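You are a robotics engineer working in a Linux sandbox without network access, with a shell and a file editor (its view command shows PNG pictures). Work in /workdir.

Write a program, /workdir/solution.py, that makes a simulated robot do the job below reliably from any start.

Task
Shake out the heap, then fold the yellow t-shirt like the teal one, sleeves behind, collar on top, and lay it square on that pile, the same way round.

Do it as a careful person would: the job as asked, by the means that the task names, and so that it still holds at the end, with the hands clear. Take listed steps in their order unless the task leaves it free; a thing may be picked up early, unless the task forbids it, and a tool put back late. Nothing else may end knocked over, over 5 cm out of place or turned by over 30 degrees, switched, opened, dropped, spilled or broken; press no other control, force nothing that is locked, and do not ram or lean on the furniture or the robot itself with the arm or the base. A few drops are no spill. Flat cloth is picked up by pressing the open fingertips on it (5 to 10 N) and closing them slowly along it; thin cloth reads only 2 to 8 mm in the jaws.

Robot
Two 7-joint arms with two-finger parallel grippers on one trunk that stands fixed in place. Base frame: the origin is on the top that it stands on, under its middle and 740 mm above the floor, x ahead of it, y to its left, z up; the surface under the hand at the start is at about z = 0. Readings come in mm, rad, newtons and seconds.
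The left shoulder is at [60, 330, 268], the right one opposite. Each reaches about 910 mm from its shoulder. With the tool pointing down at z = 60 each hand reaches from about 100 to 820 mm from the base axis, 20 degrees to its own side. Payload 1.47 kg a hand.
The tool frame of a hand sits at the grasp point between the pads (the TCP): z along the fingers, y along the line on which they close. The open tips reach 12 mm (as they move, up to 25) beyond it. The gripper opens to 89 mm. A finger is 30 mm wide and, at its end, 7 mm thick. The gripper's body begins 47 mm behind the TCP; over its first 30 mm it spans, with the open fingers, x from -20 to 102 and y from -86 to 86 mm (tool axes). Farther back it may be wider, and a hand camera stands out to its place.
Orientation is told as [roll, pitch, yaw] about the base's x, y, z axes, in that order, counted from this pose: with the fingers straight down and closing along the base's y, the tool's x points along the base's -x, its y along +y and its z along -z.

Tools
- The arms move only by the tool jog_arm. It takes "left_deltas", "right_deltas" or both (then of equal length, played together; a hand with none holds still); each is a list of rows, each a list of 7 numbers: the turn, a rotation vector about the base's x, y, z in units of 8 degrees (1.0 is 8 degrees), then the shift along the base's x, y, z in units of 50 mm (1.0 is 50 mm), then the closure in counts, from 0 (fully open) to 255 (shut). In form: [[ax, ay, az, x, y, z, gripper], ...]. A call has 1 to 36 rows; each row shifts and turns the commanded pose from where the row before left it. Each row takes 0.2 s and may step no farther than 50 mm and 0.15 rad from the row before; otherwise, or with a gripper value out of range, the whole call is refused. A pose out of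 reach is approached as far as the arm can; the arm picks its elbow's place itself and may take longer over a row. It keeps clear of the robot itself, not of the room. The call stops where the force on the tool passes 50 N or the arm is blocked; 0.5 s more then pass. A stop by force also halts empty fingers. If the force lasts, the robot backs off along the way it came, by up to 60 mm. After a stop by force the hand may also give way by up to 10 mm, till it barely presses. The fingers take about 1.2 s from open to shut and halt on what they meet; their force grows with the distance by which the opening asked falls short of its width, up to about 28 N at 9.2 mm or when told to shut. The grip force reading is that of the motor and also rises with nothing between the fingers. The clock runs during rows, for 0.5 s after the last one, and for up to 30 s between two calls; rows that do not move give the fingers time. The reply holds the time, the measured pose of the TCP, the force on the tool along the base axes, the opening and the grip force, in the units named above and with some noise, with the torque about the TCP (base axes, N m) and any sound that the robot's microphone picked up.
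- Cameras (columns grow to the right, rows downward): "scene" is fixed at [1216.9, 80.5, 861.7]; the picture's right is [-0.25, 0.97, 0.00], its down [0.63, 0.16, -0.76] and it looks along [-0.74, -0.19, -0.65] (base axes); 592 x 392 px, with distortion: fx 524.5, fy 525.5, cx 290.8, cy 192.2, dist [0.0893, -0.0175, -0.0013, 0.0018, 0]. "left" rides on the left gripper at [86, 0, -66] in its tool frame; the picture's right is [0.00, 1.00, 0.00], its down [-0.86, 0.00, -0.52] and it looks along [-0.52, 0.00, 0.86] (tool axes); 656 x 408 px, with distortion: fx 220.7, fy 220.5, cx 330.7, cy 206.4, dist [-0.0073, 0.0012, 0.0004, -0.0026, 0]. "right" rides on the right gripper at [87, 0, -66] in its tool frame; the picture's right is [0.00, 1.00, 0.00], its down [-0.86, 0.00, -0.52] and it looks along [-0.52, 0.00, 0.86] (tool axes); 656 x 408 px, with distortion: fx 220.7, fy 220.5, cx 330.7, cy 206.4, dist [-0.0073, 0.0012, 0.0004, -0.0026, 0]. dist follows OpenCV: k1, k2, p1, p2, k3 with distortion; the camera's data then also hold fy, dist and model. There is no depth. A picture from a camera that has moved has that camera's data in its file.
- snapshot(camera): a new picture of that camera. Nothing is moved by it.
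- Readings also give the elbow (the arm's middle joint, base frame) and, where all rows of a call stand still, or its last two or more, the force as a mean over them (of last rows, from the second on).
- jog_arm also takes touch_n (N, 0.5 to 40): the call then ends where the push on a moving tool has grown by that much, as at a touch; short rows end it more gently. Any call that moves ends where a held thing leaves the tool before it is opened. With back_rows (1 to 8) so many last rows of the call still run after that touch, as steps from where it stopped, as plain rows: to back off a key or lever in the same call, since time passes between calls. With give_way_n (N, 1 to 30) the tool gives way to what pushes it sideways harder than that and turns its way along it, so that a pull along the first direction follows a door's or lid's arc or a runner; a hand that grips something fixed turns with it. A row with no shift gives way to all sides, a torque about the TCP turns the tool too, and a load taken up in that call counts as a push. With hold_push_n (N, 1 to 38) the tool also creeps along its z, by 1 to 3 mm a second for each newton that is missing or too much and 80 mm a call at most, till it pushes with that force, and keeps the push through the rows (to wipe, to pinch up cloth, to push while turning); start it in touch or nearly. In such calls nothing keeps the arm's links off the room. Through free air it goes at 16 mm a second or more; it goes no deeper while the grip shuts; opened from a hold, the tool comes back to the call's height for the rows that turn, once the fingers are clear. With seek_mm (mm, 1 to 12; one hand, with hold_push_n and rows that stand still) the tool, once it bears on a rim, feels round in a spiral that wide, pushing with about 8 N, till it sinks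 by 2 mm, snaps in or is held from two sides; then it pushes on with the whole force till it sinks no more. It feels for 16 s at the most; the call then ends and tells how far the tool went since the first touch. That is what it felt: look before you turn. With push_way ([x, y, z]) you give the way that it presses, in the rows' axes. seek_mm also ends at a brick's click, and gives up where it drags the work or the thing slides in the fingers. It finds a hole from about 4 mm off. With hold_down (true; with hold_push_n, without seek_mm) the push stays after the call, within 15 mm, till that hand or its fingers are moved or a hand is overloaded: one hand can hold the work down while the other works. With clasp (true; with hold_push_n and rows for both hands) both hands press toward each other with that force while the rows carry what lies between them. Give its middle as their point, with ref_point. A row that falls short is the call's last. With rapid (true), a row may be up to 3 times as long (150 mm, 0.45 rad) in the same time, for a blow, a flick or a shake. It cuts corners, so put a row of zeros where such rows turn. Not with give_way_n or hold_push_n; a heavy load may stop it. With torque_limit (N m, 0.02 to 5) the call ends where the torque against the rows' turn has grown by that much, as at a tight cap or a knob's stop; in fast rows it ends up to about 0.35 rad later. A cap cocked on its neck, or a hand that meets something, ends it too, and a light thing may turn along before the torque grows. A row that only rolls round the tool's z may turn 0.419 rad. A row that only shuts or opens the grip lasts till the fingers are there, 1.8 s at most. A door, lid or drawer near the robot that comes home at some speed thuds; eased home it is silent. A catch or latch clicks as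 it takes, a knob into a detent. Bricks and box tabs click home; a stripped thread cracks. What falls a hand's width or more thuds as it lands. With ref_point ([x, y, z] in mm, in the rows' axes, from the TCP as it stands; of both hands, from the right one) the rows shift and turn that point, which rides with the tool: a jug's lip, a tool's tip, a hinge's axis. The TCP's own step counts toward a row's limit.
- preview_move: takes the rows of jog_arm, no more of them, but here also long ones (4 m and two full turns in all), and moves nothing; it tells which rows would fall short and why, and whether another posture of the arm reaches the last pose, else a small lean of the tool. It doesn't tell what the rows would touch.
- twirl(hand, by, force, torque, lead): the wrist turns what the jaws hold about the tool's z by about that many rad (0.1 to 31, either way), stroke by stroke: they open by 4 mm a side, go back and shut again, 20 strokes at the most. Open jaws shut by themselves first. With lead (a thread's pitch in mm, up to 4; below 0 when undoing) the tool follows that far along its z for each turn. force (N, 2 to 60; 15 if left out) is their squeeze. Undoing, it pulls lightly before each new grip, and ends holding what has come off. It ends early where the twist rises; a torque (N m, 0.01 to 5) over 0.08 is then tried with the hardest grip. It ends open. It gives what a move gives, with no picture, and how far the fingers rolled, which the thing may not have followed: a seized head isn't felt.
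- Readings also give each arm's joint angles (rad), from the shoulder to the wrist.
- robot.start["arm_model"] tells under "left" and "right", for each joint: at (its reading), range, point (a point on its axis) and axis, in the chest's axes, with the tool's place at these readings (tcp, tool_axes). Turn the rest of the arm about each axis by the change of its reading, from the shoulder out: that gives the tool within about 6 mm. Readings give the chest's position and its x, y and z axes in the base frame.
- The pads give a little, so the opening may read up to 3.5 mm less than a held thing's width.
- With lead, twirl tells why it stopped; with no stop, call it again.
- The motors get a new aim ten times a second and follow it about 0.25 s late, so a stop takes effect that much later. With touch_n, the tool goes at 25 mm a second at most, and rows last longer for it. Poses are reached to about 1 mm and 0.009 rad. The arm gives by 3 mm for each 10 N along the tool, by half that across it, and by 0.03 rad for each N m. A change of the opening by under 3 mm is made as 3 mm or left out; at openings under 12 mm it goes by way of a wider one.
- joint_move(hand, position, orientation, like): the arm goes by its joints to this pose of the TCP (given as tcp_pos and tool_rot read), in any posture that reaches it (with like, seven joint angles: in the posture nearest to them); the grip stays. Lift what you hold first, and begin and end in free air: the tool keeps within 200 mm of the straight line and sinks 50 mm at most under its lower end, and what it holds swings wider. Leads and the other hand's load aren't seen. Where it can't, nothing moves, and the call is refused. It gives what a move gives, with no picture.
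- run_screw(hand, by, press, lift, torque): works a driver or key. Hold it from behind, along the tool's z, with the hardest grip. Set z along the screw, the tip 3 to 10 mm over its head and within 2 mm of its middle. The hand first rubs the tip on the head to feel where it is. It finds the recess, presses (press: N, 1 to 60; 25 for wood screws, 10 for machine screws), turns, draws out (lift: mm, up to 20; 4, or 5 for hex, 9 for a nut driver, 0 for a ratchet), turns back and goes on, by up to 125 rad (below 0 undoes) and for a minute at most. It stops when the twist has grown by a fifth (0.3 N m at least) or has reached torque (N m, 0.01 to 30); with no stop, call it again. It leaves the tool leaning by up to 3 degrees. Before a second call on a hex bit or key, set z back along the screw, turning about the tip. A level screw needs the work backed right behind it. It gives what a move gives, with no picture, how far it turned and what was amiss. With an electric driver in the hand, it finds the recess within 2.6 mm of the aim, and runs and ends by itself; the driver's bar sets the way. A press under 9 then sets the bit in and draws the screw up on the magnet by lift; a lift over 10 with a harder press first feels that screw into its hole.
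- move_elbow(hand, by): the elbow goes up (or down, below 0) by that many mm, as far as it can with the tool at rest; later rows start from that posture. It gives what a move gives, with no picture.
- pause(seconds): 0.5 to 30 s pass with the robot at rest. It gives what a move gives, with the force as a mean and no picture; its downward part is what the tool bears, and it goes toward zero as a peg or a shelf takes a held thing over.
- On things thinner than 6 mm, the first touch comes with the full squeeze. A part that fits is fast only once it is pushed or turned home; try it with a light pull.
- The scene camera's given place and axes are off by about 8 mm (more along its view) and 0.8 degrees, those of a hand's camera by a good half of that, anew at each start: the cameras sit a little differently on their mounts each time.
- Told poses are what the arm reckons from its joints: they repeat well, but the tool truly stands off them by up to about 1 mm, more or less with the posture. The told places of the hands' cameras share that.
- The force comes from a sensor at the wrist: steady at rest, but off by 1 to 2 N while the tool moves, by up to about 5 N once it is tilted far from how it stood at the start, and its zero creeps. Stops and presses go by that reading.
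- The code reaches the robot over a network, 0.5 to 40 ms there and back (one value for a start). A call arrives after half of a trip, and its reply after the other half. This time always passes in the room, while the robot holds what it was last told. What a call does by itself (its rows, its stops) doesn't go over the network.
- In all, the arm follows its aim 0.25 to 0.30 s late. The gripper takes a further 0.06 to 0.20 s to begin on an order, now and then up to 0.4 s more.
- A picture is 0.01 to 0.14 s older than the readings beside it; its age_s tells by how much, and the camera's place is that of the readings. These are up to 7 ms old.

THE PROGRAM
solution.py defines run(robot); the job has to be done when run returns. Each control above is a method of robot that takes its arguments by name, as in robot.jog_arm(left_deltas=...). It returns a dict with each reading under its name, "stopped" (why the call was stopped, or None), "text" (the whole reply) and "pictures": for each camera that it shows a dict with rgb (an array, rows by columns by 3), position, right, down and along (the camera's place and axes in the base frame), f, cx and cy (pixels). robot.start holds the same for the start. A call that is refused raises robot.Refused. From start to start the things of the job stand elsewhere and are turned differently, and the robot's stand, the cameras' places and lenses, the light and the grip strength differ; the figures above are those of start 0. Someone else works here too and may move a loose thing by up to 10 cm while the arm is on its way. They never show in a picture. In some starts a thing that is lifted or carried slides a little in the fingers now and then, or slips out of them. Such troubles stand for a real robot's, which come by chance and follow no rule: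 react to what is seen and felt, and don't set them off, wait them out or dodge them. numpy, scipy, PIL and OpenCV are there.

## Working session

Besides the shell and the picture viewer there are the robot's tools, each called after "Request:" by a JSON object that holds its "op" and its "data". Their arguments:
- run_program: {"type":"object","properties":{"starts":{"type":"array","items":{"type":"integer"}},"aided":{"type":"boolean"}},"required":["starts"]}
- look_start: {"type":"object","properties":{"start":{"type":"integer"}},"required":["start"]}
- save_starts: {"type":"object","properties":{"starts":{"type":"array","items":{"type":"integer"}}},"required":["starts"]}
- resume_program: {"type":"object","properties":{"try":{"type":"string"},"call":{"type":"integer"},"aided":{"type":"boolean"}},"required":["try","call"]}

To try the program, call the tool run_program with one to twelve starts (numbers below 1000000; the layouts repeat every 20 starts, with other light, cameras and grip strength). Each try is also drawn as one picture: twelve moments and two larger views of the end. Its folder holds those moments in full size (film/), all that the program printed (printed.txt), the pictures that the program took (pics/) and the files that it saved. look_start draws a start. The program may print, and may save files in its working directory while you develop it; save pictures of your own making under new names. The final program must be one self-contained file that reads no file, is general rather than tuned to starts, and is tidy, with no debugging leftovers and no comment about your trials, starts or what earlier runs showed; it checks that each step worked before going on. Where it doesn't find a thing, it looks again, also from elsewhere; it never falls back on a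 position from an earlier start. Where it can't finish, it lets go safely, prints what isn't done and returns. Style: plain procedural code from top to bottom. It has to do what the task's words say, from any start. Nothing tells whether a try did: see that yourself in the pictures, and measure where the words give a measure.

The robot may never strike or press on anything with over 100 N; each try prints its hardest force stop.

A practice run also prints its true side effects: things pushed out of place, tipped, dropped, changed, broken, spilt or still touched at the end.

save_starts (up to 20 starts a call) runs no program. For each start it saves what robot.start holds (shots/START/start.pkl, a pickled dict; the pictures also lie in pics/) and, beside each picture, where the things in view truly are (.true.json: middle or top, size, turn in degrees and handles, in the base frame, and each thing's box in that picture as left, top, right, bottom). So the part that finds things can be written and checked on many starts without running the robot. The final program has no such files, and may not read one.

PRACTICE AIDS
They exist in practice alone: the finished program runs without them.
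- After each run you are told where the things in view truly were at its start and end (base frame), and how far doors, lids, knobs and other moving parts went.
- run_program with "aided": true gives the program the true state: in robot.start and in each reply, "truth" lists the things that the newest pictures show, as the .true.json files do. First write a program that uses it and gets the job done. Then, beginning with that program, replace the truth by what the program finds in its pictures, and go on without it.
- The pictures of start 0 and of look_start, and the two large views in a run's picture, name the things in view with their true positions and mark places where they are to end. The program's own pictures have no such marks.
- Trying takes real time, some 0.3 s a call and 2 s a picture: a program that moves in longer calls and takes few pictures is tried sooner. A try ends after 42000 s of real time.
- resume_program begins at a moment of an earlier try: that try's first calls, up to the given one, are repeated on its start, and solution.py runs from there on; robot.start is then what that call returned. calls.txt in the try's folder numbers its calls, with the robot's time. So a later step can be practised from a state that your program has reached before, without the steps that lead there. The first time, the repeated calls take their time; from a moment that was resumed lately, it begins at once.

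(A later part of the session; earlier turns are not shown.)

```bash
cd /workdir; cat dev/d_task.py
```

```text
# ---------------------------------------------------------------- shaking out

def look(z=5.0):
    """A view of the whole shirt; if it isn't in sight, the hands look again from farther out."""
    cams = survey()
    view = see(cams, z)
    if area(view["mask"]) < 8000:
        travel({hand: pose(hand, (430, 300 * SIDE[hand]), 425, 30 * SIDE[hand]) for hand in HANDS})
        view = see(cams + [picture(hand) for hand in HANDS], z)
    if area(view["mask"]) < 8000:
        raise Trouble("the yellow shirt is not in sight")
    if now["others"] is None:
        now["others"] = view["others"]
    return view


def free_lane(view):
    """The y at which the spread shirt keeps clearest of the other things."""
    taken = near_others(view, 22)
    return min(range(-80, 121, 5),
               key=lambda y: area(taken & drawn(to_table((COLLAR_X + LENGTH, y, 180), OUTLINE))) + 10 * abs(y - 10))


def drag_out(hand):
    """Lifts the shirt in one hand, shakes it and lays it out lengthwise. Gives the end that was held."""
    side = SIDE[hand]
    end = np.array([280, 170 * side])
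    travel({OTHER[hand]: parked(OTHER[hand])}, OPEN)
    go([{hand: pose(hand, pose_of(hand)[:2], max(pose_of(hand)[2], 330))},
        {hand: pose(hand, (590, -110 * side), 470, 60 * side)}], step=70)
    shake([hand])
    go([{hand: pose(hand, end, 30)}])
    release({hand: np.zeros(2)})
    return end


def lift_heap():
    """Takes the top of the heap in the nearer hand and drags the shirt out."""
    view = look(40.0)
    for _ in range(3):
        spot = MAP[view["mask"]][np.argmax(ndimage.distance_transform_edt(view["mask"])[view["mask"]])]
        hand = "left" if spot[1] > -60 else "right"
        travel({hand: pose(hand, spot, 170, 20 * SIDE[hand]), OTHER[hand]: parked(OTHER[hand])}, PINCH)
        view = see([picture(hand)], 40.0)
        if view["mask"][distance(MAP, spot) < 25].all():
            break
        if area(view["mask"]) < 8000:
            view = look(40.0)
    go([{hand: pose(hand, spot, 48)}], PINCH, **({"touch_n": 5} if crowded(view, spot) else {}))
    go([{hand: pose_of(hand)}], SHUT)
    if not holds(hand):
        pinch({hand: pose(hand, spot, 8)}, view)
    return drag_out(hand)


def pair(middle, z, across, gap):
    """Both hands on a line. across points from the right hand to the left; they close at right angles to it."""
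    return {hand: pose(hand, middle + SIDE[hand] * gap / 2 * toward(across), z, across) for hand in HANDS}


def plan_spread(view, spots, start, end):
    """The ways from two spots (left hand first) up to the start (x, y, z) of a lay and down to its end, or None."""
    height, start, end = start[2], np.array(start[:2], float), np.array(end, float)
    across, gap = 90 + wrap(angle_of(spots[0] - spots[1]) - 90), np.linalg.norm(spots[0] - spots[1])
    middle, goal = (spots[0] + spots[1]) / 2, 90 if start[1] == end[1] else 0
    if abs(across - 90) > 112 or gap < 215 or any(crowded(view, spot) for spot in spots):
        return None
    held_gap = np.clip(gap, 245, 420)
    lift = [pair(middle + part * (start - middle), 110 + np.sqrt(part) * (height - 110),
                 across + part * (goal - across), gap + min(4 * part, 1) * (held_gap - gap))
            for part in np.linspace(0, 1, 5)]
    try:
        return with_yaws([pair(middle, 8, across, gap)] + lift + [pair(end, 10, goal, held_gap)])
    except Trouble:
        return None


def hang_up(ways, slack):
    """Lifts the held shirt along a plan, stretches it by up to slack on each side and shakes it.

    Gives the places at which the hands are to lay it down, and the direction in which they go there.
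    """
    top, end = ways[-2], ways[-1]
    go(ways[1:-1])
    outward = {hand: unit(top[hand][:2] - top[OTHER[hand]][:2]) for hand in HANDS}
    go([{hand: pose(hand, top[hand][:2] + slack * outward[hand], top[hand][2]) for hand in HANDS}],
       step=5, touch_n=2.4)
    wider = {hand: ((pose_of(hand) - top[hand])[:2] @ outward[hand] - 5) * outward[hand] for hand in HANDS}
    go([{hand: pose(hand, top[hand][:2] + wider[hand], top[hand][2]) for hand in HANDS}])
    shake(HANDS)
    return {hand: end[hand][:2] + wider[hand] for hand in HANDS}, unit(end["left"][:2] - top["left"][:2])


def spread(view, ways, slack, landing=((90, 60), (0, 14)), stroke=10):
    """Takes the shirt up along a plan and lays it down again. Gives where the hands let go."""
    pinch(ways[0], view)
    ends, onward = hang_up(ways, slack)
    go([{hand: pose(hand, ends[hand] - back * onward, z) for hand in HANDS} for back, z in landing], step=40)
    release({hand: onward for hand in HANDS}, stroke)
    return list(ends.values())


def spread_by_next_tip(view, ends, proven, stuck):
    """Spreads the shirt from the tip that sticks out farthest and one of the ends last held.

    Gives the ends now held, the new tip first. Only the first proven ends are known to be corners; of these
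    the nearer is taken, or the farther if that got nowhere.
    """
    mask, lane = view["mask"] & ~near_others(view, 46), free_lane(view)
    if area(mask) < 8000:
        return [lift_heap()]
    points = MAP[mask]
    line, length = unit(ends[-1] - ends[0]), np.linalg.norm(ends[-1] - ends[0])
    along = np.clip((points - ends[0]) @ line, 0, length)
    score = np.linalg.norm(points - ends[0] - along[:, None] * line, axis=1) + 0.2 * abs(along - length / 2)
    tip = inside(mask, points[score > score.max() - 3].mean(0), 24)
    kept = []
    for end in ends:
        nearest = points[np.argmin(np.linalg.norm(points - end, axis=1))]
        kept.append(inside(mask, extreme(mask, end - points.mean(0), nearest, 70), 24))
    for other in sorted(kept[:proven], key=lambda spot: distance(spot, tip), reverse=stuck) + kept[proven:]:
        for order in ((1, -1) if tip[1] > other[1] else (-1, 1)):
            ways = plan_spread(view, [tip, other][::order], (680, lane, 410), (280, lane))
            if ways:
                return spread(view, ways, 150)[::order]
    hand = "left" if tip[1] > 0 else "right"
    travel({OTHER[hand]: parked(OTHER[hand])})
    pinch(with_yaws([{hand: pose(hand, tip, 8, angle_of(tip - points.mean(0)) + 90)}])[0], view)
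    return [drag_out(hand)]


def spread_by_hem(view, frame):
    """Spreads the shirt from its hem, face up and with the collar to the robot.

    If the hands would have to cross for that, it is laid sideways, from where they can change places.
    """
    mask, lane = view["mask"], free_lane(view)
    corners = [extreme(mask, (-1, side) @ axes(frame), to_table(frame, (0, side * HALF_WIDTH)), 130)
               for side in ((-1, 1) if face_up(view) else (1, -1))]
    spots = [inside(mask, corner, 28) for corner in corners]
    ways = (plan_spread(view, spots, (235, lane, 435), (680, lane))
            or plan_spread(view, spots[::-1], (395, -280, 435), (395, 160)))
    return ways and spread(view, ways, 45)


def spread_by_shoulders(view, frame):
    """Smooths the shirt, which lies face up, by laying it anew from its shoulders, with the collar to the robot."""
    lane, u = free_lane(view), top_edge(128) - 14
    ways = plan_spread(view, [to_table(frame, (u, side * 128)) for side in (-1, 1)], (700, lane, 425),
                       (COLLAR_X + LENGTH - u, lane))
    return ways and spread(view, ways, 40, ((120, 90), (14, 55), (12, 12), (0, 10)), 0)


def unevenness(view, frame, fit):
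    """How far the shirt is from lying flat and face up, with its collar to the robot: under 1 if it lies well."""
    if not face_up(view) or abs(wrap(frame[2] - 180)) > 12 or abs(frame[0] - LENGTH - COLLAR_X) > 50:
        return np.inf
    mask, stations = view["mask"], np.arange(40, 221, 20)
    frame = centred(mask, frame, stations)
    return max((1 - fit) / 0.075,
               (2 * HALF_WIDTH - np.ptp(spans(mask, frame, stations), axis=1).min()) / 13,
               abs(to_frame(frame, neck_of(mask, frame))[1]) / 18)


def shake_out(limit):
    """Gets the shirt to lie flat and face up, with its collar to the robot. Gives that view and its frame.

    limit is the unevenness that will do; it grows with each lay that misses it.
    """
    ends, proven, by_hem, smoothed, fits = [], 0, 0, False, []
    while now["reply"]["time_s"] < PATIENCE:
        view = look()
        frame, fit = fit_outline(view["mask"], OUTLINE)
        if smoothed:
            if unevenness(view, frame, fit) < limit:
                return view, frame
            limit += 0.2
        by_shoulders, miss = fit_shoulders(view["mask"], frame, 155)
        ready = fit > 0.7 and face_up(view) and miss < 6.5 + 4 * by_hem and not smoothed
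        smoothed = False
        try:
            laid = ready and spread_by_shoulders(view, by_shoulders)
            if laid:
                smoothed, by_hem = True, 0
            elif fit > 0.7:
                laid = spread_by_hem(view, frame)
                by_hem += bool(laid)
            if laid:
                ends, proven, fits = laid, 2, []
            elif ends:
                stuck = len(fits) >= 3 and fit < fits[-2] + 0.06
                fits = [] if stuck else fits + [fit]
                ends = spread_by_next_tip(view, ends, max(proven, 1), stuck)
                proven = min(proven + 1, len(ends))
            else:
                ends, proven = [lift_heap()], 0
        except Trouble as trouble:
            print("Trying again:", trouble)
            ends = let_go() or ends
            proven = min(proven, len(ends))
    raise Trouble("the shirt does not lie open")


# ---------------------------------------------------------------- folding

def centre_line(mask, frame, side):
    """The frame whose u axis runs from the middle of the hem, as told from one side, to the middle of the collar."""
    edge = (side * spans(mask, frame, (30, 50, 70))).max(1).mean()
    hem = to_table(frame, (50, side * (edge - HALF_WIDTH + CELL)))
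    along = unit(neck_of(mask, frame) - hem)
    return np.r_[hem - 50 * along, angle_of(along)]


def tuck_side(view, frame, side, crease):
    """Pinches up a crease along v = side * crease and lays it down again with the side and its sleeve under it."""
    uv = to_frame(frame, MAP[view["mask"]]) * (1, side)
    hem = uv[abs(uv[:, 1] - crease) < 22, 0].min() + 21
    shoulder = uv[abs(uv[:, 1] - crease - 20) < 4, 0].max() - 17
    along, inward = axes(frame) * [[1], [-side]]
    far_hand = "left" if inward[1] < 0 else "right"
    spots = {far_hand: to_table(frame, (hem, side * (crease - 22))),
             OTHER[far_hand]: to_table(frame, (shoulder, side * (crease - 22)))}
    apart = {far_hand: -along, OTHER[far_hand]: along}
    arc = ((0, 8), (10, 58), (47, 112), (105, 146), (154, 155), (30, 30), (-6, 12))
    ways = with_yaws([{hand: pose(hand, spots[hand] + shift * inward + VAR["taut"] * bool(shift) * apart[hand], z, frame[2])
                       for hand in HANDS} for shift, z in arc])
    pinch(ways[0], view, inward)
    go(ways[1:-2], step=35)
    go(ways[-2:], step=30)
    release({hand: -inward for hand in HANDS}, 15)


def fold_sides(view, frame, width):
    """Tucks both sides under, so that a strip of the given width is left. Gives its view and its frame."""
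    for side, greatest in ((-1, np.inf), (1, width / 2)):
        tuck_side(view, centre_line(view["mask"], frame, side), side, width / 2)
        view = look(8.0)
        frame, fit = fit_outline(view["mask"], np.clip(OUTLINE, (0, -width / 2), (LENGTH, greatest)), [frame[2]])
        if fit < 0.85 or not face_up(view):
            raise Trouble("a side is not folded neatly")
    frame = centred(view["mask"], frame, np.arange(110, 371, 20))
    if np.abs(to_frame(frame, MAP[view["mask"]])[:, 1]).max() > width / 2 + TOLERANCE:
        raise Trouble("a sleeve or a corner sticks out")
    return view, frame


# ---------------------------------------------------------------- stacking

def pictures_from_above(spot):
    """Two pictures of a spot from opposite sides; in their mean, the errors of the camera's mount cancel."""
    cams = []
    for yaw in (-240, -60):
        travel({"right": pose("right", spot - 40 * toward(yaw), 300, yaw)}, OPEN)
        cams.append(picture("right"))
    return cams


def find_pile():
    """The teal shirt, from straight above; if it isn't in sight, the right hand looks from farther out."""
    pile = see_pile(survey())
    for spot in ((400, -400), (600, -400)):
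        pile = pile or see_pile(pictures_from_above(np.array(spot)))
    for _ in range(2 if pile else 0):
        one, other = (see_pile([cam]) for cam in pictures_from_above(pile["frame"][:2]))
        if one and other and np.abs(one["frame"] - other["frame"]).max() < 30:
            return {key: (one[key] + other[key]) / 2 for key in one}
        pile = other or pile
    raise Trouble("the teal shirt is not in sight")


def slide_pile(pile, shift, lean):
    """Pushes the pile along one of its axes, low down, with the right hand's open fingers."""
    onward, length = unit(shift), np.linalg.norm(shift)
    touch = pile["frame"][:2] - (np.abs(axes(pile["frame"]) @ onward) @ pile["size"] / 2 + 23) * onward
    ways = with_yaws([{"right": pose("right", touch + along * onward, z, angle_of(onward), lean * onward)}
                      for along, z in ((-28, 130), (-28, 65), (-28, 7), (length, 7), (length - 20, 10),
                                       (length - 40, 130))])
    travel(ways[0], 60)
    go(ways[1:2])
    go(ways[2:3], touch_n=6)
    if pose_of("right")[2] > 14:
        raise Trouble("something is in the way beside the pile")
    go(ways[3:4], step=16)
    pile["frame"][:2] += shift
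    now["slid"] += shift
    now["others"] = now["others"] | footprint(pile)
    go(ways[4:])


def plan_slides(pile, limit):
    """The shifts, to the left and to the robot, that bring the pile's far corner into the left hand's reach.

    The pile is to stay right of y = limit, with room for the right hand to push it back.
    """
    frame, half = pile["frame"], pile["size"] / 2

    def beyond_reach(u, v):
        return distance(to_table(frame, (u, v) - half + 16), SHOULDER["left"][:2]) - LEFT_REACH

    def cost(uv):
        u, v = uv
        cramped = 300 - distance(to_table(frame, (u + half[0] + 51, v)), SHOULDER["right"][:2]) if u else 0
        over = to_table(frame, uv + CORNERS * half)[:, 1].max() - limit
        return u - v + 100 * np.count_nonzero(uv) + 8 * np.maximum((beyond_reach(u, v) + 12, cramped, over), 0).sum()

    if beyond_reach(0, 0) < 0:
        return []
    lengths = [0, *range(30, 241, 5)]
    u, v = min(((u, -v) for u in lengths for v in lengths if u or v), key=cost)
    return [length * axis for length, axis in zip((v, u), axes(frame)[::-1]) if length]


def bring_pile_near(strip):
    """Slides the pile, if need be, to where both hands reach all over it. Gives the pile."""
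    for _ in range(4):
        pile = find_pile()
        shifts = plan_slides(pile, MAP_Y[strip["mask"]].min() - 50)
        if not shifts:
            return pile
        for shift in shifts:
            slide_pile(pile, shift, 0)
    raise Trouble("the pile is out of the left hand's reach")


def stack(view, frame, pile):
    """Lifts the strip by its middle, which folds it in half, and lays it on the pile with the collar on top."""
    length = pile["size"][0] + 6
    crease = np.percentile(to_frame(frame, MAP[view["mask"]])[:, 0], 99.8) - length
    edges = spans(view["mask"], frame, [crease])[0]
    frame = np.r_[to_table(frame, (0, edges.mean())), frame[2]]
    half_gap = max(np.ptp(edges) / 2 - 17, 70)
    hang, held = length - 22, 19 - length / 2

    def both(place, u, z, stretch=VAR["stretch"]):
        yaw = frame[2] + 90 + wrap(place[2] - frame[2])
        return {hand: pose(hand, to_table(place, (u, -SIDE[hand] * (half_gap + stretch))), z, yaw,
                           lean * toward(place[2] + 90)) for hand, lean in (("left", 17), ("right", -5))}

    def plan():
        lift = [both(frame, crease + shift, z) for shift, z in ((25, 80), (80, 165), (135, hang + 45))]
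        lay = [both(pile["frame"], held + behind, PILE_TOP + z)
               for behind, z in ((hang + 30, hang + 30), (hang + 30, hang + 5), (45, 42), (0, 18))]
        return with_yaws([both(frame, crease, 10, 0)] + lift + lay)

    ways = plan()
    pinch(ways[0], view)
    go(ways[1:5], step=35)
    again = see_pile([picture("right")])
    if again and again["size"].prod() > 0.9 * pile["size"].prod() and overlap(footprint(again), footprint(pile)) < 0.76:
        pile["frame"] = again["frame"]
        ways = plan()
    go(ways[5:], step=30)
    release({hand: -toward(pile["frame"][2]) for hand in HANDS}, 15)


def look_at_stack(pile):
    survey()
    return [see([cam], PILE_TOP + 14) for cam in pictures_from_above(pile["frame"][:2])]


def extents(mask, frame):
    """How far a mask reaches from a frame's origin: along -u and -v in the first row, along u and v in the second."""
    uv = to_frame(frame, MAP[mask])
    return np.array([-uv.min(0), uv.max(0)])


def untidiness(views, pile):
    """The worst flaw of the folded shirt on the pile, as a share of what is allowed."""
    if not all(face_up(view) for view in views):
        return np.inf
    frame, half = pile["frame"], pile["size"] / 2 + (10, 7)
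    errors, faults = [], []
    for view in views:
        box = extents(view["mask"], frame)
        with_teal = extents(view["mask"] | view["teal"] & (distance(MAP, frame[:2]) < 220), frame)
        top = np.r_[to_table(frame, (box[1, 0] - LENGTH, (box[1, 1] - box[0, 1]) / 2)), frame[2]]
        off_middle = to_frame(top, neck_of(view["mask"], top))[1]
        errors.append(np.r_[(box - half).ravel(), box.sum(0) - 2 * half, (with_teal - box).ravel(), off_middle])
        faults.append([(0.96 - area(view["mask"]) / box.sum(0).prod()) / 0.17,
                       creasing(view, to_frame(frame, MAP)[..., 0] < 30) / 0.052])
    return max(np.abs(np.mean(errors, 0)).max() / TOLERANCE, np.mean(faults, 0).max())


def pat_sides(pile, half_widths):
    """Nudges the sides of the folded shirt inward near its collar, to a value of v for each hand."""
    frame = pile["frame"]
    ways = with_yaws([{hand: pose(hand, to_table(frame, (62, -SIDE[hand] * (half_widths[hand] + 15 + out))),
                                  PILE_TOP + z, frame[2] + 90) for hand in HANDS}
                      for out, z in ((55, 90), (55, 5), (0, 5), (45, 8), (55, 90))])
    travel(ways[0], 36)
    go(ways[1:2])
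    go(ways[2:3], step=15)
    go(ways[3:])


def tidy_edges(pile):
    """Pats the shirt's sides, which spread while it hangs, back to the pile's edges. Gives its untidiness."""
    views = look_at_stack(pile)
    for allowed in (3, 10):
        if not all(face_up(view) for view in views):
            break
        edges = np.mean([extents(view["mask"], pile["frame"])[:, 1] for view in views], 0)
        over = edges - pile["size"][1] / 2 - 6
        if not allowed < over.max() < 40:
            break
        pat_sides(pile, dict(zip(HANDS, edges - np.clip(2.2 * over, 0, 34))))
        views = look_at_stack(pile)
    return untidiness(views, pile)


def put_pile_back(pile):
    """Undoes the slides of the pile. Gives the views of it in its old place."""
    for _ in range(3):
        for axis in axes(pile["frame"]):
            if abs(now["slid"] @ axis) > 18:
                slide_pile(pile, -(now["slid"] @ axis) * axis, 20)
        views, near = look_at_stack(pile), distance(MAP, pile["frame"][:2]) < 220
        masks = [(view["mask"] | view["teal"]) & near for view in views]
        if min(map(area, masks)) < 25000:
            raise Trouble("the pile is not in sight")
        frame = np.mean([centred(mask, pile["frame"], np.arange(-60, 61, 10)) for mask in masks], 0)
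        frame[:2] = to_table(frame, np.mean([(-0.5, 0.5) @ extents(mask, frame) for mask in masks], 0))
        now["slid"] += frame[:2] - pile["frame"][:2]
        pile["frame"] = frame
        if np.linalg.norm(now["slid"]) < 30:
            return views
    raise Trouble("the pile does not slide as it is pushed")


# ---------------------------------------------------------------- the job

def let_go():
    """Lays out on the table whatever is still held and opens both hands. Gives the end that was held, if any."""
    for keeper in [hand for hand in HANDS if holds(hand)][:1] + [None]:
        try:
            for hand in HANDS:
                if hand != keeper and (holds(hand) or pose_of(hand)[2] < 100):
                    release({hand: np.zeros(2)})
            return [drag_out(keeper)] if keeper else []
        except Trouble:
            continue
    return []


def run(robot):
    now.update(robot=robot, reply=robot.start, yaw={hand: 0.0 for hand in HANDS}, jaws={hand: OPEN for hand in HANDS},
               others=None, slid=np.zeros(2))
    straighten_arms()
    pile, flaw = None, np.inf
    for attempt in range(8):
        try:
            flaw = np.inf
            view, frame = shake_out(1 + 0.1 * attempt)
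            pile = find_pile()
            view, frame = fold_sides(view, frame, pile["size"][1] + 7)
            pile = bring_pile_near(view)
            stack(view, frame, pile)
            flaw = tidy_edges(pile)
        except Trouble as trouble:
            print("That did not work:", trouble)
            let_go()
        if flaw < 0.8 or now["reply"]["time_s"] > PATIENCE - (550 if flaw < 1 else 300):
            break
    try:
        if now["slid"].any():
            views = put_pile_back(pile or find_pile())
            flaw = max(flaw, untidiness(views, pile))
    except Trouble as trouble:
        print("Not done: the pile is not back in its place;", trouble)
        let_go()
    survey()
    if flaw > 1:
        print("Not done: the yellow shirt does not lie neatly folded and square on the pile.")
```

```bash
cd /workdir; cat dev/a_head.py dev/b_vision.py
```

```text
"""Shakes out the yellow t-shirt, folds it like the teal one and lays it on that pile.

Lengths are in mm and angles in degrees, in the base frame.
"""
import itertools

import cv2
import numpy as np
from scipy import ndimage, optimize
from scipy.spatial.transform import Rotation

HANDS = ("left", "right")
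SIDE = {"left": 1, "right": -1}
OTHER = {"left": "right", "right": "left"}
SHUT = 0.0
PINCH = 45.0  # the opening from which cloth is pinched up
OPEN = 89.0
FINGER = 24.0  # from the TCP to the shut fingertips
WRIST_BACK, WRIST_ASIDE = 271.0, 76.0  # from the shut fingertips to the wrist's centre
UPPER_ARM, FOREARM, FOREARM_ASIDE = 298.0, 351.0, 70.0
SHORTEST, LONGEST = 155.0, 628.0  # from the shoulder to the wrist's centre
SHOULDER = {hand: np.array([60.0, 330.0 * SIDE[hand], 268.0]) for hand in HANDS}
LOOKOUT_JOINTS = [0.72, -0.45, 0.0, 1.85, 0.0, 1.75, -2.42]
# Balls (x, y, z, radius) that enclose a hand which points down, from its fingertips.
HAND_BALLS = np.array([(0, 0, 24, 30), (0, 50, 79, 38), (0, -50, 79, 38), (0, 0, 124, 58), (-80, 0, 99, 28),
                       (0, 0, 194, 50), (0, 0, 271, 55)], float)

# The flat shirt: u runs from the hem to the collar, v across it.
HALF_OUTLINE = np.array([(0, 157), (258, 157), (243, 196), (335, 240), (388, 140), (427, 55), (417, 0)], float)
OUTLINE = np.vstack([HALF_OUTLINE, HALF_OUTLINE[-2::-1] * (1, -1)])
LENGTH = HALF_OUTLINE[:, 0].max()
HALF_WIDTH = HALF_OUTLINE[0, 1]
CORNERS = np.array([(-1, -1), (1, -1), (1, 1), (-1, 1)])
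COLLAR_X = 225.0  # where the collar lies for folding
PILE_TOP = 42.0
TOLERANCE = 25.0  # of the folded shirt's size and edges
LEFT_REACH = 835.0  # from the left shoulder to the farthest place at which that hand lays cloth on the pile
PATIENCE = 1200.0  # seconds after which nothing is begun anew

# The map of the table top into which all pictures are drawn.
CELL = 2.0
MAP_X, MAP_Y = np.meshgrid(np.arange(70, 790, CELL), np.arange(-610, 610, CELL), indexing="ij")
MAP = np.stack([MAP_X, MAP_Y], -1)
SIMPLEX = np.array([(0, 0, 0), (20, 0, 0), (0, 20, 0), (0, 0, 4)], float)  # first steps in fitting a frame

now = {"robot": None, "reply": None, "yaw": {}, "jaws": {}, "others": None, "slid": None}


class Trouble(Exception):
    """A step did not work; the caller lets go and looks again."""


# ---------------------------------------------------------------- plane geometry

def unit(v):
    return np.asarray(v, float) / max(np.linalg.norm(v), 1e-9)


def angle_of(v):
    return float(np.degrees(np.arctan2(v[1], v[0])))


def toward(angle):
    return np.array([np.cos(np.radians(angle)), np.sin(np.radians(angle))])


def wrap(angle):
    return (angle + 180) % 360 - 180


def distance(a, b):
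    return np.linalg.norm(np.subtract(a, b), axis=-1)


def axes(frame):
    """The u and v axes of a frame (x, y, angle), as rows."""
    return np.array([toward(frame[2]), toward(frame[2] + 90)])


def to_table(frame, uv):
    return np.asarray(uv, float) @ axes(frame) + frame[:2]


def to_frame(frame, xy):
    return (np.asarray(xy, float) - frame[:2]) @ axes(frame).T


# ---------------------------------------------------------------- seeing

def project(cam, points):
    d = np.asarray(points, float) - cam["position"]
    depth = np.maximum(d @ cam["along"], 1e-3)
    x, y = d @ cam["right"] / depth, d @ cam["down"] / depth
    k1, k2, p1, p2, k3 = cam["dist"]
    r2 = np.minimum(x * x + y * y, 9.0)
    k = 1 + r2 * (k1 + r2 * (k2 + r2 * k3))
    u = x * k + 2 * p1 * x * y + p2 * (r2 + 2 * x * x)
    v = y * k + p1 * (r2 + 2 * y * y) + 2 * p2 * x * y
    return np.stack([cam["f"] * u + cam["cx"], cam["fy"] * v + cam["cy"]], -1)


def top_view(cams, z):
    """The pictures drawn on the map for things at height z, and where the map is seen at all."""
    points = np.dstack([MAP, np.full_like(MAP_X, z)])
    total, weights = np.zeros(points.shape, np.float32), np.zeros(MAP_X.shape, np.float32)
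    for cam in cams:
        rgb = np.asarray(cam["rgb"]).astype(np.float32)
        soft = cv2.blur(rgb, (5, 5))
        fingers = (soft.max(2) < 85) & (np.ptp(soft, axis=2) < 0.2 * soft.max(2) + 4)
        fingers[:int(cam["cy"])] = False
        clear = ~ndimage.binary_dilation(ndimage.binary_opening(fingers, iterations=2), iterations=5)
        uv = project(cam, points).astype(np.float32)
        weight = cv2.remap(clear.astype(np.float32), uv[..., 0], uv[..., 1], cv2.INTER_NEAREST)
        weight *= (300 / np.linalg.norm(points - cam["position"], axis=2)) ** 12
        total += weight[..., None] * cv2.remap(rgb, uv[..., 0], uv[..., 1], cv2.INTER_LINEAR,
                                               borderMode=cv2.BORDER_REPLICATE)
        weights += weight
    return total / np.maximum(weights, 1e-20)[..., None], weights > 0


def largest(mask):
    labels, count = ndimage.label(mask)
    return labels == 1 + np.argmax(np.bincount(labels.ravel())[1:]) if count else mask


def area(mask):
    return mask.sum() * CELL ** 2


def see(cams, z=5.0):
    """Masks on the map: the yellow shirt, its white print, what is teal, and the things that aren't to be touched."""
    rgb, seen = top_view(cams, z)
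    r, g, b = np.moveaxis(cv2.GaussianBlur(rgb, (0, 0), 0.6) + 1, 2, 0)
    warm = seen & (g / r > 0.62) & (g / r < 1.0) & (g > 25)
    wood = warm & (b / g > 0.62)
    wood_blue = np.median((b / g)[wood]) if wood.sum() > 500 else 0.75
    yellow = ndimage.binary_opening(warm & (b / g < 0.74 * wood_blue), iterations=2)
    mask = ndimage.binary_fill_holes(largest(yellow))
    wood_cool = np.median((b / r)[wood]) if wood.sum() > 500 else 0.65
    white = mask & (b / r > 1.2 * wood_cool) & (g > 0.9 * np.median(g[yellow])) if mask.any() else mask
    teal = ndimage.binary_opening(seen & (r < 0.68 * g) & (b < 1.22 * g) & (b > 0.7 * g), iterations=2)
    others = ndimage.binary_opening(seen & (b > 1.3 * r), iterations=3)
    return {"mask": mask, "pieces": mask | yellow, "print": white, "teal": teal, "others": others,
            "shade": np.log(r + g), "seen": seen, "z": z}


def face_up(view):
    return area(view["print"]) > 300


def near_others(view, margin):
    """Where the map is within a margin of the other things; the first view counts too, as the shirt may hide them."""
    return CELL * ndimage.distance_transform_edt(~(view["others"] | now["others"])) < margin


def crowded(view, spot):
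    """Whether fingers that come down at a spot might meet one of the other things."""
    return near_others(view, 42)[distance(MAP, spot) < CELL].any()


def drift(view, close, spot):
    """How far the cloth round a spot lies, in a close view, from where an earlier view shows it."""
    window = close["seen"] & view["seen"] & (np.linalg.norm(MAP - spot, axis=2) < 80)
    rows, columns = np.nonzero(window)
    before = np.pad(view["mask"], 12)

    def mismatch(shift):
        return np.mean(before[rows + 12 - shift[0], columns + 12 - shift[1]] != close["pieces"][window])

    if len(rows) < 500:
        return np.zeros(2)
    best = min(itertools.product(range(-12, 13), repeat=2), key=lambda s: mismatch(s) + 0.003 * np.hypot(*s))
    if mismatch(best) > 0.15:
        raise Trouble("the cloth is not where it was")
    return CELL * np.array(best)


def drawn(polygon):
    """A polygon on the table as a mask on the map."""
    cells = (polygon - MAP[0, 0])[:, ::-1] / CELL
    return cv2.fillPoly(np.zeros(MAP_X.shape, np.uint8), [np.round(cells * 16).astype(np.int32)], 1, shift=4) > 0


def overlap(a, b):
    return (a & b).sum() / max((a | b).sum(), 1)


def fit_outline(mask, outline, angles=range(0, 360, 10)):
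    """The frame in which an outline best covers a mask, and their overlap (0 to 1)."""
    middle = MAP[mask].mean(0)
    own = drawn(outline + (200, 0))
    own_middle, both = MAP[own].mean(0) - (200, 0), own.sum() + mask.sum()

    def misfit(frame):
        shared = (mask & drawn(to_table(frame, outline))).sum()
        return -shared / (both - shared)

    guesses = sorted((np.r_[middle - own_middle @ axes((0, 0, a)), a] for a in angles), key=misfit)
    seeds = [guesses[0]] + [g for g in guesses if abs(wrap(g[2] - guesses[0][2])) > 60][:1]
    fits = [optimize.minimize(misfit, seed, method="Nelder-Mead",
                              options={"initial_simplex": seed + SIMPLEX,
                                       "xatol": 0.5, "fatol": 2e-4}) for seed in seeds]
    best = min(fits, key=lambda fit: fit.fun)
    return best.x, -best.fun


def top_edge(v):
    """The u of the flat shirt's top edge, along its shoulders and its collar."""
    return np.interp(np.abs(v), HALF_OUTLINE[:2:-1, 1], HALF_OUTLINE[:2:-1, 0])


def fit_shoulders(mask, frame, reach):
    """The frame, near a given one, that suits the top edge out to v = reach, and by how many mm the edge misses it."""
    depth = CELL * (ndimage.distance_transform_edt(mask) - ndimage.distance_transform_edt(~mask))
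    v = np.arange(-reach, reach + 1, 5)
    edge = np.c_[top_edge(v) - LENGTH, v]

    def miss(neck):
        gaps = ndimage.map_coordinates(depth, ((to_table(neck, edge) - MAP[0, 0]) / CELL).T, order=1, cval=-50)
        return np.sqrt(np.mean(gaps ** 2))

    guess = np.r_[to_table(frame, (LENGTH, 0)), frame[2]]
    neck = optimize.minimize(lambda n: miss(n) + 0.03 * np.linalg.norm((n - guess) * (1, 1, 2)), guess,
                             method="Nelder-Mead", options={"initial_simplex": guess + SIMPLEX, "xatol": 0.2}).x
    return np.r_[to_table(neck, (-LENGTH, 0)), neck[2]], miss(neck)


def neck_of(mask, frame):
    """The middle of the collar, on the table."""
    return to_table(fit_shoulders(mask, frame, 80)[0], (LENGTH, 0))


def extreme(mask, direction, near, radius):
    """The point of a mask, within a radius of a place, that lies farthest in a direction."""
    points = MAP[mask]
    points = points[np.linalg.norm(points - near, axis=1) < radius]
    if len(points) < 20:
        raise Trouble("the cloth is not where it was")
    reach = points @ unit(direction)
    return points[reach > reach.max() - 3].mean(0)


def inside(mask, tip, depth):
    """The place that lies some way into the cloth from one of its tips."""
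    points = MAP[mask]
    return tip + depth * unit(points[np.linalg.norm(points - tip, axis=1) < 55].mean(0) - tip)


def spans(mask, frame, stations):
    """The least and the greatest v of a mask at some values of u."""
    uv = to_frame(frame, MAP[mask])
    cuts = [uv[abs(uv[:, 0] - u) < 5, 1] for u in stations]
    return np.array([(cut.min(), cut.max()) if len(cut) else (0, 0) for cut in cuts])


def centred(mask, frame, stations):
    """The frame, near a given one, whose u axis runs midway between a mask's edges."""
    middle = spans(mask, frame, stations).mean(1)
    slope, offset = np.polyfit(stations, middle, 1)
    return np.r_[to_table(frame, (0, offset)), frame[2] + np.degrees(slope)]


def creasing(view, region):
    """How sharply the shade changes on the plain cloth in a region: about 0.025 if it is smooth, 0.05 at a pleat."""
    plain = region & ndimage.binary_erosion(view["mask"], iterations=8)
    plain &= ~ndimage.binary_dilation(view["print"], iterations=7)
    return np.percentile(ndimage.gaussian_gradient_magnitude(view["shade"], 1.2)[plain], 97) if plain.any() else 1.0


def see_pile(cams):
    """The teal shirt's frame and size, or None. Its u axis points away from the print, to the collar."""
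    teal = largest(see(cams, PILE_TOP - 2)["teal"])
    mask = ndimage.binary_fill_holes(teal)
    if area(mask) < 25000:
        return None
    points, star = MAP[mask], mask & ~teal
    _, size, turn = cv2.minAreaRect(points.astype(np.float32))
    turn += 0 if size[0] > size[1] else 90
    if star.any() and (MAP[largest(star)].mean(0) - points.mean(0)) @ toward(turn) > 0:
        turn += 180
    frame = centred(mask, np.r_[points.mean(0), turn % 360], np.arange(-70, 71, 10))
    low, high = np.percentile(to_frame(frame, points), [0.3, 99.7], axis=0)
    frame[:2] = to_table(frame, (low + high) / 2)
    return {"frame": frame, "size": high - low + (2 * CELL, CELL)}


def footprint(pile):
    return drawn(to_table(pile["frame"], CORNERS * pile["size"] / 2))
```

```bash
cd /workdir; cat dev/c_motion.py dev/z_dev.py dev/build.sh; sh dev/build.sh; python -c "import ast;ast.parse(open('solution.py').read())"
```

```text
# ---------------------------------------------------------------- the arms
# A pose is (x, y, z of the shut fingertips, yaw, lean toward x, lean toward y).
# A way gives a pose for one hand or for both.

def rotation(pose):
    return Rotation.from_rotvec(np.radians([pose[5], -pose[4], 0])) * Rotation.from_rotvec([0, 0, np.radians(pose[3])])


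def pointing(lean):
    tilt = np.radians(np.linalg.norm(lean))
    return np.r_[unit(lean) * np.sin(tilt), -np.cos(tilt)]


def pose_of(hand):
    turn = Rotation.from_euler("xyz", now["reply"][hand + "_tool_rot"])
    fingers = turn.apply([0, 0, -1])
    lean = unit(fingers[:2]) * np.degrees(np.arctan2(np.linalg.norm(fingers[:2]), -fingers[2]))
    yaw = np.degrees((rotation([0, 0, 0, 0, *lean]).inv() * turn).as_rotvec()[2])
    yaw = now["yaw"][hand] + wrap(yaw - now["yaw"][hand])
    return np.r_[now["reply"][hand + "_tcp_pos"] + FINGER * fingers, yaw, lean]


def wrist_at(hand, tip, lean):
    fingers, outward = pointing(lean), np.r_[tip[:2] - SHOULDER[hand][:2], 0]
    return tip - WRIST_BACK * fingers - WRIST_ASIDE * unit(outward - (outward @ fingers) * fingers)


def pose(hand, xy, z, yaw=None, lean=(0, 0)):
    """A pose that leans as asked, or as little otherwise as the arm's reach allows."""
    tip = np.r_[xy, z]
    outward = unit(tip[:2] - SHOULDER[hand][:2])

    def strain(extra):
        span = np.linalg.norm(wrist_at(hand, tip, lean + extra * outward) - SHOULDER[hand])
        return max(span - LONGEST, SHORTEST - span, 0) + 0.1 * abs(extra)

    return np.r_[tip, now["yaw"][hand] if yaw is None else yaw, lean + min(range(-40, 66), key=strain) * outward]


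def shifted(hand, shift):
    here = pose_of(hand)
    return pose(hand, here[:2] + shift[:2], here[2] + shift[2], here[3], here[4:])


def wrist_margin(hand, pose):
    """How far the last joint is from the nearer end of its range."""
    turned = SIDE[hand] * (pose[3] - angle_of(pose[:2] - SHOULDER[hand][:2]))
    return min(turned, 360 - turned)


def arm_balls(hand, pose):
    """Balls (x, y, z, radius) that enclose a hand and its arm, with the elbow up."""
    balls = HAND_BALLS.copy()
    balls[:, :3] = rotation(pose).apply(balls[:, :3]) + pose[:3]
    wrist, shoulder = wrist_at(hand, pose[:3], pose[4:]), SHOULDER[hand]
    line, span = unit(wrist - shoulder), np.linalg.norm(wrist - shoulder)
    along = (span ** 2 + UPPER_ARM ** 2 - FOREARM ** 2) / (2 * span)
    elbow = shoulder + along * line + np.sqrt(max(UPPER_ARM ** 2 - along ** 2, 0)) * unit((0, 0, 1) - line[2] * line)
    forearm = unit(elbow - wrist)
    knee = elbow + FOREARM_ASIDE * unit(elbow - shoulder - ((elbow - shoulder) @ forearm) * forearm)
    links = np.vstack([np.linspace(wrist, knee, 8), np.linspace(elbow, shoulder, 6)])
    return np.vstack([balls, np.c_[links, np.full(len(links), 50)]])


def clearance(ways):
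    """The least gap between the two arms along some ways."""
    current = {hand: ways[0][hand] if hand in ways[0] else pose_of(hand) for hand in HANDS}
    least = np.inf
    for way in ways:
        goal = {**current, **way}
        for part in np.linspace(0, 1, 9):
            a, b = (arm_balls(hand, current[hand] + part * (goal[hand] - current[hand])) for hand in HANDS)
            least = min(least, (np.linalg.norm(a[:, None, :3] - b[:, :3], axis=2) - a[:, None, 3] - b[:, 3]).min())
        current = goal
    return least


def with_yaws(ways):
    """The same ways with each hand turned by the half turns that suit the wrists and keep the arms apart."""
    choices = []
    for halves in itertools.product(range(-3, 4), repeat=len(ways[0])):
        extra = {hand: np.array([0, 0, 0, 180 * n, 0, 0]) for hand, n in zip(ways[0], halves)}
        turned = [{hand: way[hand] + extra[hand] for hand in way} for way in ways]
        margin = min(wrist_margin(hand, way[hand]) for way in turned for hand in way)
        if margin >= 14:
            gap = clearance(turned)
            if gap > 5:
                choices.append((min(gap, 35) + min(margin, 35) - sum(abs(p[3]) for p in turned[0].values()) / 100,
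                                turned))
    if not choices:
        raise Trouble("the hands have no room there")
    return max(choices, key=lambda choice: choice[0])[1]


def holds(hand):
    return now["jaws"][hand] == SHUT and now["reply"][hand + "_width"] > 1.0


def go(ways, jaws=None, step=45, **options):
    """Moves along some ways. jaws is one opening, or a list with one for each way."""
    hands = [hand for hand in HANDS if any(hand in way for way in ways)]
    carrying = [hand for hand in hands if holds(hand) and jaws is None]
    current = {hand: pose_of(hand) for hand in hands}
    rows, yaws = {hand: [] for hand in hands}, {hand: [] for hand in hands}
    for way, opening in zip(ways, jaws if isinstance(jaws, list) else [jaws] * len(ways)):
        goal = {**current, **way}
        count = int(np.ceil(max(max(np.linalg.norm(goal[hand][:3] - current[hand][:3]) / step,
                                    np.linalg.norm(goal[hand][3:] - current[hand][3:]) / (20 if step > 50 else 7.5),
                                    0.5) for hand in hands)))
        for hand in hands:
            if opening is not None:
                now["jaws"][hand] = opening
            poses = np.linspace(current[hand], goal[hand], count + 1)
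            for a, b in zip(poses, poses[1:]):
                turn = np.degrees((rotation(b) * rotation(a).inv()).as_rotvec())
                shift = b[:3] - a[:3] - FINGER * (pointing(b[4:]) - pointing(a[4:]))
                rows[hand].append([*(turn / 8).tolist(), *(shift / 50).tolist(),
                                   round(255 * (1 - now["jaws"][hand] / OPEN))])
                yaws[hand].append(b[3])
        current = goal
    if step > 50:
        options["rapid"] = True
    for first in range(0, len(rows[hands[0]]), 36):
        try:
            now["reply"] = now["robot"].jog_arm(**{hand + "_deltas": rows[hand][first:first + 36] for hand in hands},
                                                **options)
        except now["robot"].Refused as refusal:
            raise Trouble(refusal)
        for hand in hands:
            now["yaw"][hand] = yaws[hand][first:first + 36][-1]
            read_yaw(hand)
        if not all(holds(hand) for hand in carrying):
            raise Trouble("the cloth slipped out of the fingers")
        if now["reply"]["stopped"]:
            if "touch_n" in options:
                return
            raise Trouble(now["reply"]["stopped"])
    if "hold_push_n" not in options and any(np.linalg.norm(pose_of(hand) - current[hand]) > 20 for hand in hands):
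        raise Trouble("a hand fell short of its aim")


def read_yaw(hand):
    """Counts the yaw's whole turns from the last joint, which stands at 0 in the middle of the range."""
    here = pose_of(hand)
    guess = angle_of(here[:2] - SHOULDER[hand][:2]) + SIDE[hand] * (
        180 + np.degrees(now["reply"][hand + "_joint angles"][6]))
    now["yaw"][hand] = guess + wrap(here[3] - guess)


def travel(way, jaws=None):
    """Takes empty hands to a way: together, or one after the other if they would come near."""
    start = {hand: pose_of(hand) for hand in HANDS}
    orders = [[way]] + [[{hand: way[hand]}, way] for hand in way if len(way) == 2]
    gaps = [min(clearance([start] + order), 60) - 8 * len(order) for order in orders]
    go(orders[int(np.argmax(gaps))], jaws, step=100)


def picture(hand):
    return now["robot"].snapshot(camera=hand)["pictures"][hand]


def lookout(hand):
    return pose(hand, (290, 130 * SIDE[hand]), 426, 0)


def parked(hand):
    return pose(hand, (290, 330 * SIDE[hand]), 330, 60 * SIDE[hand])


def straighten_arms():
    """Puts each arm at its lookout with the elbow up, from where all of the table is in reach."""
    for hand in ("right", "left", "right"):
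        if np.abs(np.subtract(now["reply"][hand + "_joint angles"], LOOKOUT_JOINTS)).max() > 0.45:
            try:
                now["reply"] = now["robot"].joint_move(hand=hand, position=[290, 130 * SIDE[hand], 450],
                                                       orientation=[0, 0, 0], like=LOOKOUT_JOINTS)
            except now["robot"].Refused:
                continue
            read_yaw(hand)


def survey():
    try:
        travel({hand: lookout(hand) for hand in HANDS}, OPEN)
    except Trouble:
        pass
    straighten_arms()
    return [picture(hand) for hand in HANDS]


def pinch(way, view, steady=None):
    """Pinches up the cloth at a way on the table, after a close look that it still lies there.

    steady is the direction of the fingers that stay put while the others sweep up to them.
    """
    sweep = np.r_[(0, 0) if steady is None else steady, 0, 0, 0, 0] / 2
    way = {hand: way[hand] - PINCH * sweep for hand in way}
    gently = {"touch_n": 8} if any(crowded(view, way[hand][:2]) for hand in way) else {}
    widths = [PINCH] * 4 + list(np.arange(PINCH - 9, 9, -9)) + [5, 5, SHUT]
    for push in (6, 8, 10):
        travel({hand: way[hand] + (0, 0, 85 if gently else 55, 0, 0, 0) for hand in way}, PINCH)
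        shifts = {hand: drift(view, see([picture(hand)], view["z"]), way[hand][:2]) / 2 for hand in way}
        go([{hand: way[hand] + (*shifts[hand], 0, 0, 0, 0) for hand in way}], step=35, **gently)
        go([{hand: pose_of(hand) + (PINCH - width) * sweep for hand in way} for width in widths], widths,
           hold_push_n=push)
        for hand in way:
            if holds(hand) and now["reply"][hand + "_grip_force"] < 12:
                go([{hand: pose_of(hand)}] * 2, [now["reply"][hand + "_width"], SHUT])
        way = {hand: way[hand] for hand in way if not holds(hand)}
        if not way:
            return
        release({hand: np.zeros(2) for hand in way})
    raise Trouble("the fingers closed on nothing")


def release(away, stroke=0):
    """Opens the fingers so that only the one on the side away moves, strokes on that way and lifts the hands."""
    widths = [12, 24, 36]
    go([{hand: shifted(hand, (*(away[hand] * width / 2), 0)) for hand in away} for width in widths], widths)
    go([{hand: shifted(hand, np.r_[away[hand] * stroke, 3] - back * pointing(pose_of(hand)[4:])) for hand in away}
        for back in (0, 70)])


def shake(hands):
    up, down = ({hand: shifted(hand, (0, 0, z)) for hand in hands} for z in (0, -90))
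    go([down, down, up, up] * 2, step=140)


# ================================================================ development hooks
import os, re, pickle, time, sys, traceback
D = {'calls': 0, 'n': 0, 't0': time.time(), 'truth': None, 'limit': 1e9}
def log(*a):
    with open('log.txt', 'a') as f: f.write(' '.join(map(str, a)) + '\n')
def start_no(): return int(re.search(r'start(\d+)', os.getcwd()).group(1))
class TimeUp(Exception): pass
def _chain():
    f = sys._getframe(); names = []
    while f:
        n = f.f_code.co_name
        if n in _NAMES and n not in ('go', 'run', 'picture'): names.append(n)
        f = f.f_back
    return '.'.join(names[::-1][-3:])
def _keep_truth(r):
    for t in r.get('truth') or []:
        if 'yellow' in t['name']: D['truth'] = t
        if 'teal' in t['name']: D['teal'] = t
def _short(v):
    if isinstance(v, np.ndarray): return np.round(v, 1).tolist() if v.size < 30 else '#'
    if isinstance(v, dict): return {k: _short(x) for k, x in v.items() if k not in ('cams', 'mask', 'print', 'seen', 'others', 'pieces', 'teal', 'shade')}
    if isinstance(v, (list, tuple)): return [_short(x) for x in v]
    if isinstance(v, (float, np.floating)): return round(float(v), 3)
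    return v
class Proxy:
    def __init__(s, robot): s.robot = robot; s.start = robot.start; s.Refused = robot.Refused
    def __getattr__(s, name):
        def call(**kw):
            if now['reply'] and now['reply']['time_s'] > D['limit']: raise TimeUp()
            r = getattr(s.robot, name)(**kw); D['calls'] += 1; _keep_truth(r); tag = _chain()
            if name == 'snapshot':
                c = kw['camera']; p = r['pictures'][c]; D['n'] += 1
                m = {k: (np.array(p[k]) if k in ('position', 'right', 'down', 'along', 'dist') else p[k]) for k in p}
                m['rgb'] = cv2.imencode('.png', np.array(p['rgb']))[1]; m['truth'] = r.get('truth'); m['tag'] = tag; m['call'] = D['calls']; m['t'] = now['reply']['time_s']
                pickle.dump(m, open(f"s{D['n']:03d}_{tag.split('.')[-1]}_{c}.pkl", 'wb'))
                t = D['truth']
                log(f"#{D['calls']} [{tag}] PIC s{D['n']:03d} {c}" + (f"\n    T {np.array(t['own_corners']).astype(int).tolist()} neck {t['neck']} open {t['lies_open']} top {t['top_z']}" if t and 'own_corners' in t else ''))
                return r
            out = f"#{D['calls']} [{tag}] t={r['time_s']:.1f} real={time.time()-D['t0']:.0f} stop={(r['stopped'] or 'None')[:60]}"
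            for h in HANDS:
                out += f"\n    {h[0]} {r[h+'_tcp_pos']} {np.degrees(r[h+'_tool_rot']).round(0)} F{r[h+'_contact_force']} w={r[h+'_width']} g={r[h+'_grip_force']} q={r[h+'_joint angles']}"
            for l in r['text'].split('\n'):
                if l and not re.match(r'(time_s|left_|right_|chest|truth|left joints allow|right joints allow|stopped in row \d+ \(\w+ hand\): the force on the tool changed)', l): out += '\n    TEXT ' + l
            log(out); return r
        return call
_NAMES = {k for k, v in list(globals().items()) if callable(v) and getattr(v, '__code__', None) is not None and not k.startswith('_')} - {'log', 'start_no'}
def _watch(name, args=False):
    f = globals()[name]
    def g(*a, **k):
        if args: log('    CALL', name, _short([x for x in a if not (isinstance(x, dict) and 'seen' in x)]))
        try: r = f(*a, **k)
        except Trouble as e: log('    TROUBLE in', name, e); raise
        if not args: log('    RET', name, _short(r))
        return r
    globals()[name] = g
for _n in ('fit_outline', 'fit_shoulders', 'drift', 'free_lane', 'see_pile', 'centre_line', 'find_pile', 'unevenness', 'untidiness'): _watch(_n)
for _n in ('spread_by_shoulders', 'tuck_side', 'lift_heap', 'drag_out', 'stack', 'let_go', 'slide_pile', 'pat_sides', 'spread_by_hem', 'spread_by_next_tip'): _watch(_n, True)
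_shake = shake
def shake(hands):
    _shake(hands)
_go = go
def go(ways, jaws=None, step=45, **k):
    _go(ways, jaws, step, **k)
    if _chain().split('.')[-1] in D.get('film', ()):
        for c in D.get('extra', ('scene',)): now['robot'].snapshot(camera=c)
_run = run
def inspect():
    t = D.get('teal')
    if not t: return
    F = np.r_[t['centre'][:2], t['yaw'] + 90]; D['limit'] = 1e9
    for turn in (90,):
        back = toward(F[2] - turn)
        xy = F[:2] + 215 * back; h = "right" if distance(xy, SHOULDER["right"][:2]) > 330 else "left"
        survey()
        if h == "left": travel({"right": pose("right", (420, -560), 420, -60)})
        travel({h: pose(h, xy, 110, angle_of(-back), 22 * -back)} if h == "left" else with_yaws([{h: pose(h, xy, 110, angle_of(-back), 22 * -back)}])[0], OPEN)
        picture(h)
    survey()
_NAMES.add('inspect')
def print(*a): log('    PRINT', *a)
def run(robot):
    variant(start_no())
    try:
        if robot.start['time_s'] > 5:
            now.update(robot=Proxy(robot), reply=robot.start, yaw={h: 0. for h in HANDS}, jaws={h: OPEN if robot.start[h + '_width'] > 15 else SHUT for h in HANDS}, others=None, slid=np.zeros(2))
            for h in HANDS: read_yaw(h)
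            D['limit'] = 1e9; resumed()
        else: _run(Proxy(robot))
        inspect()
    except TimeUp: log('    TIME UP')
    except Exception: log(traceback.format_exc()); sys.stdout.write(traceback.format_exc()[-300:])
#!/bin/sh
cd /workdir
if [ "$1" = final ]; then cat dev/a_head.py dev/b_vision.py dev/c_motion.py dev/d_task.py > solution.py
else cat dev/a_head.py dev/b_vision.py dev/c_motion.py dev/d_task.py dev/z_dev.py dev/y_var.py > solution.py; fi
```

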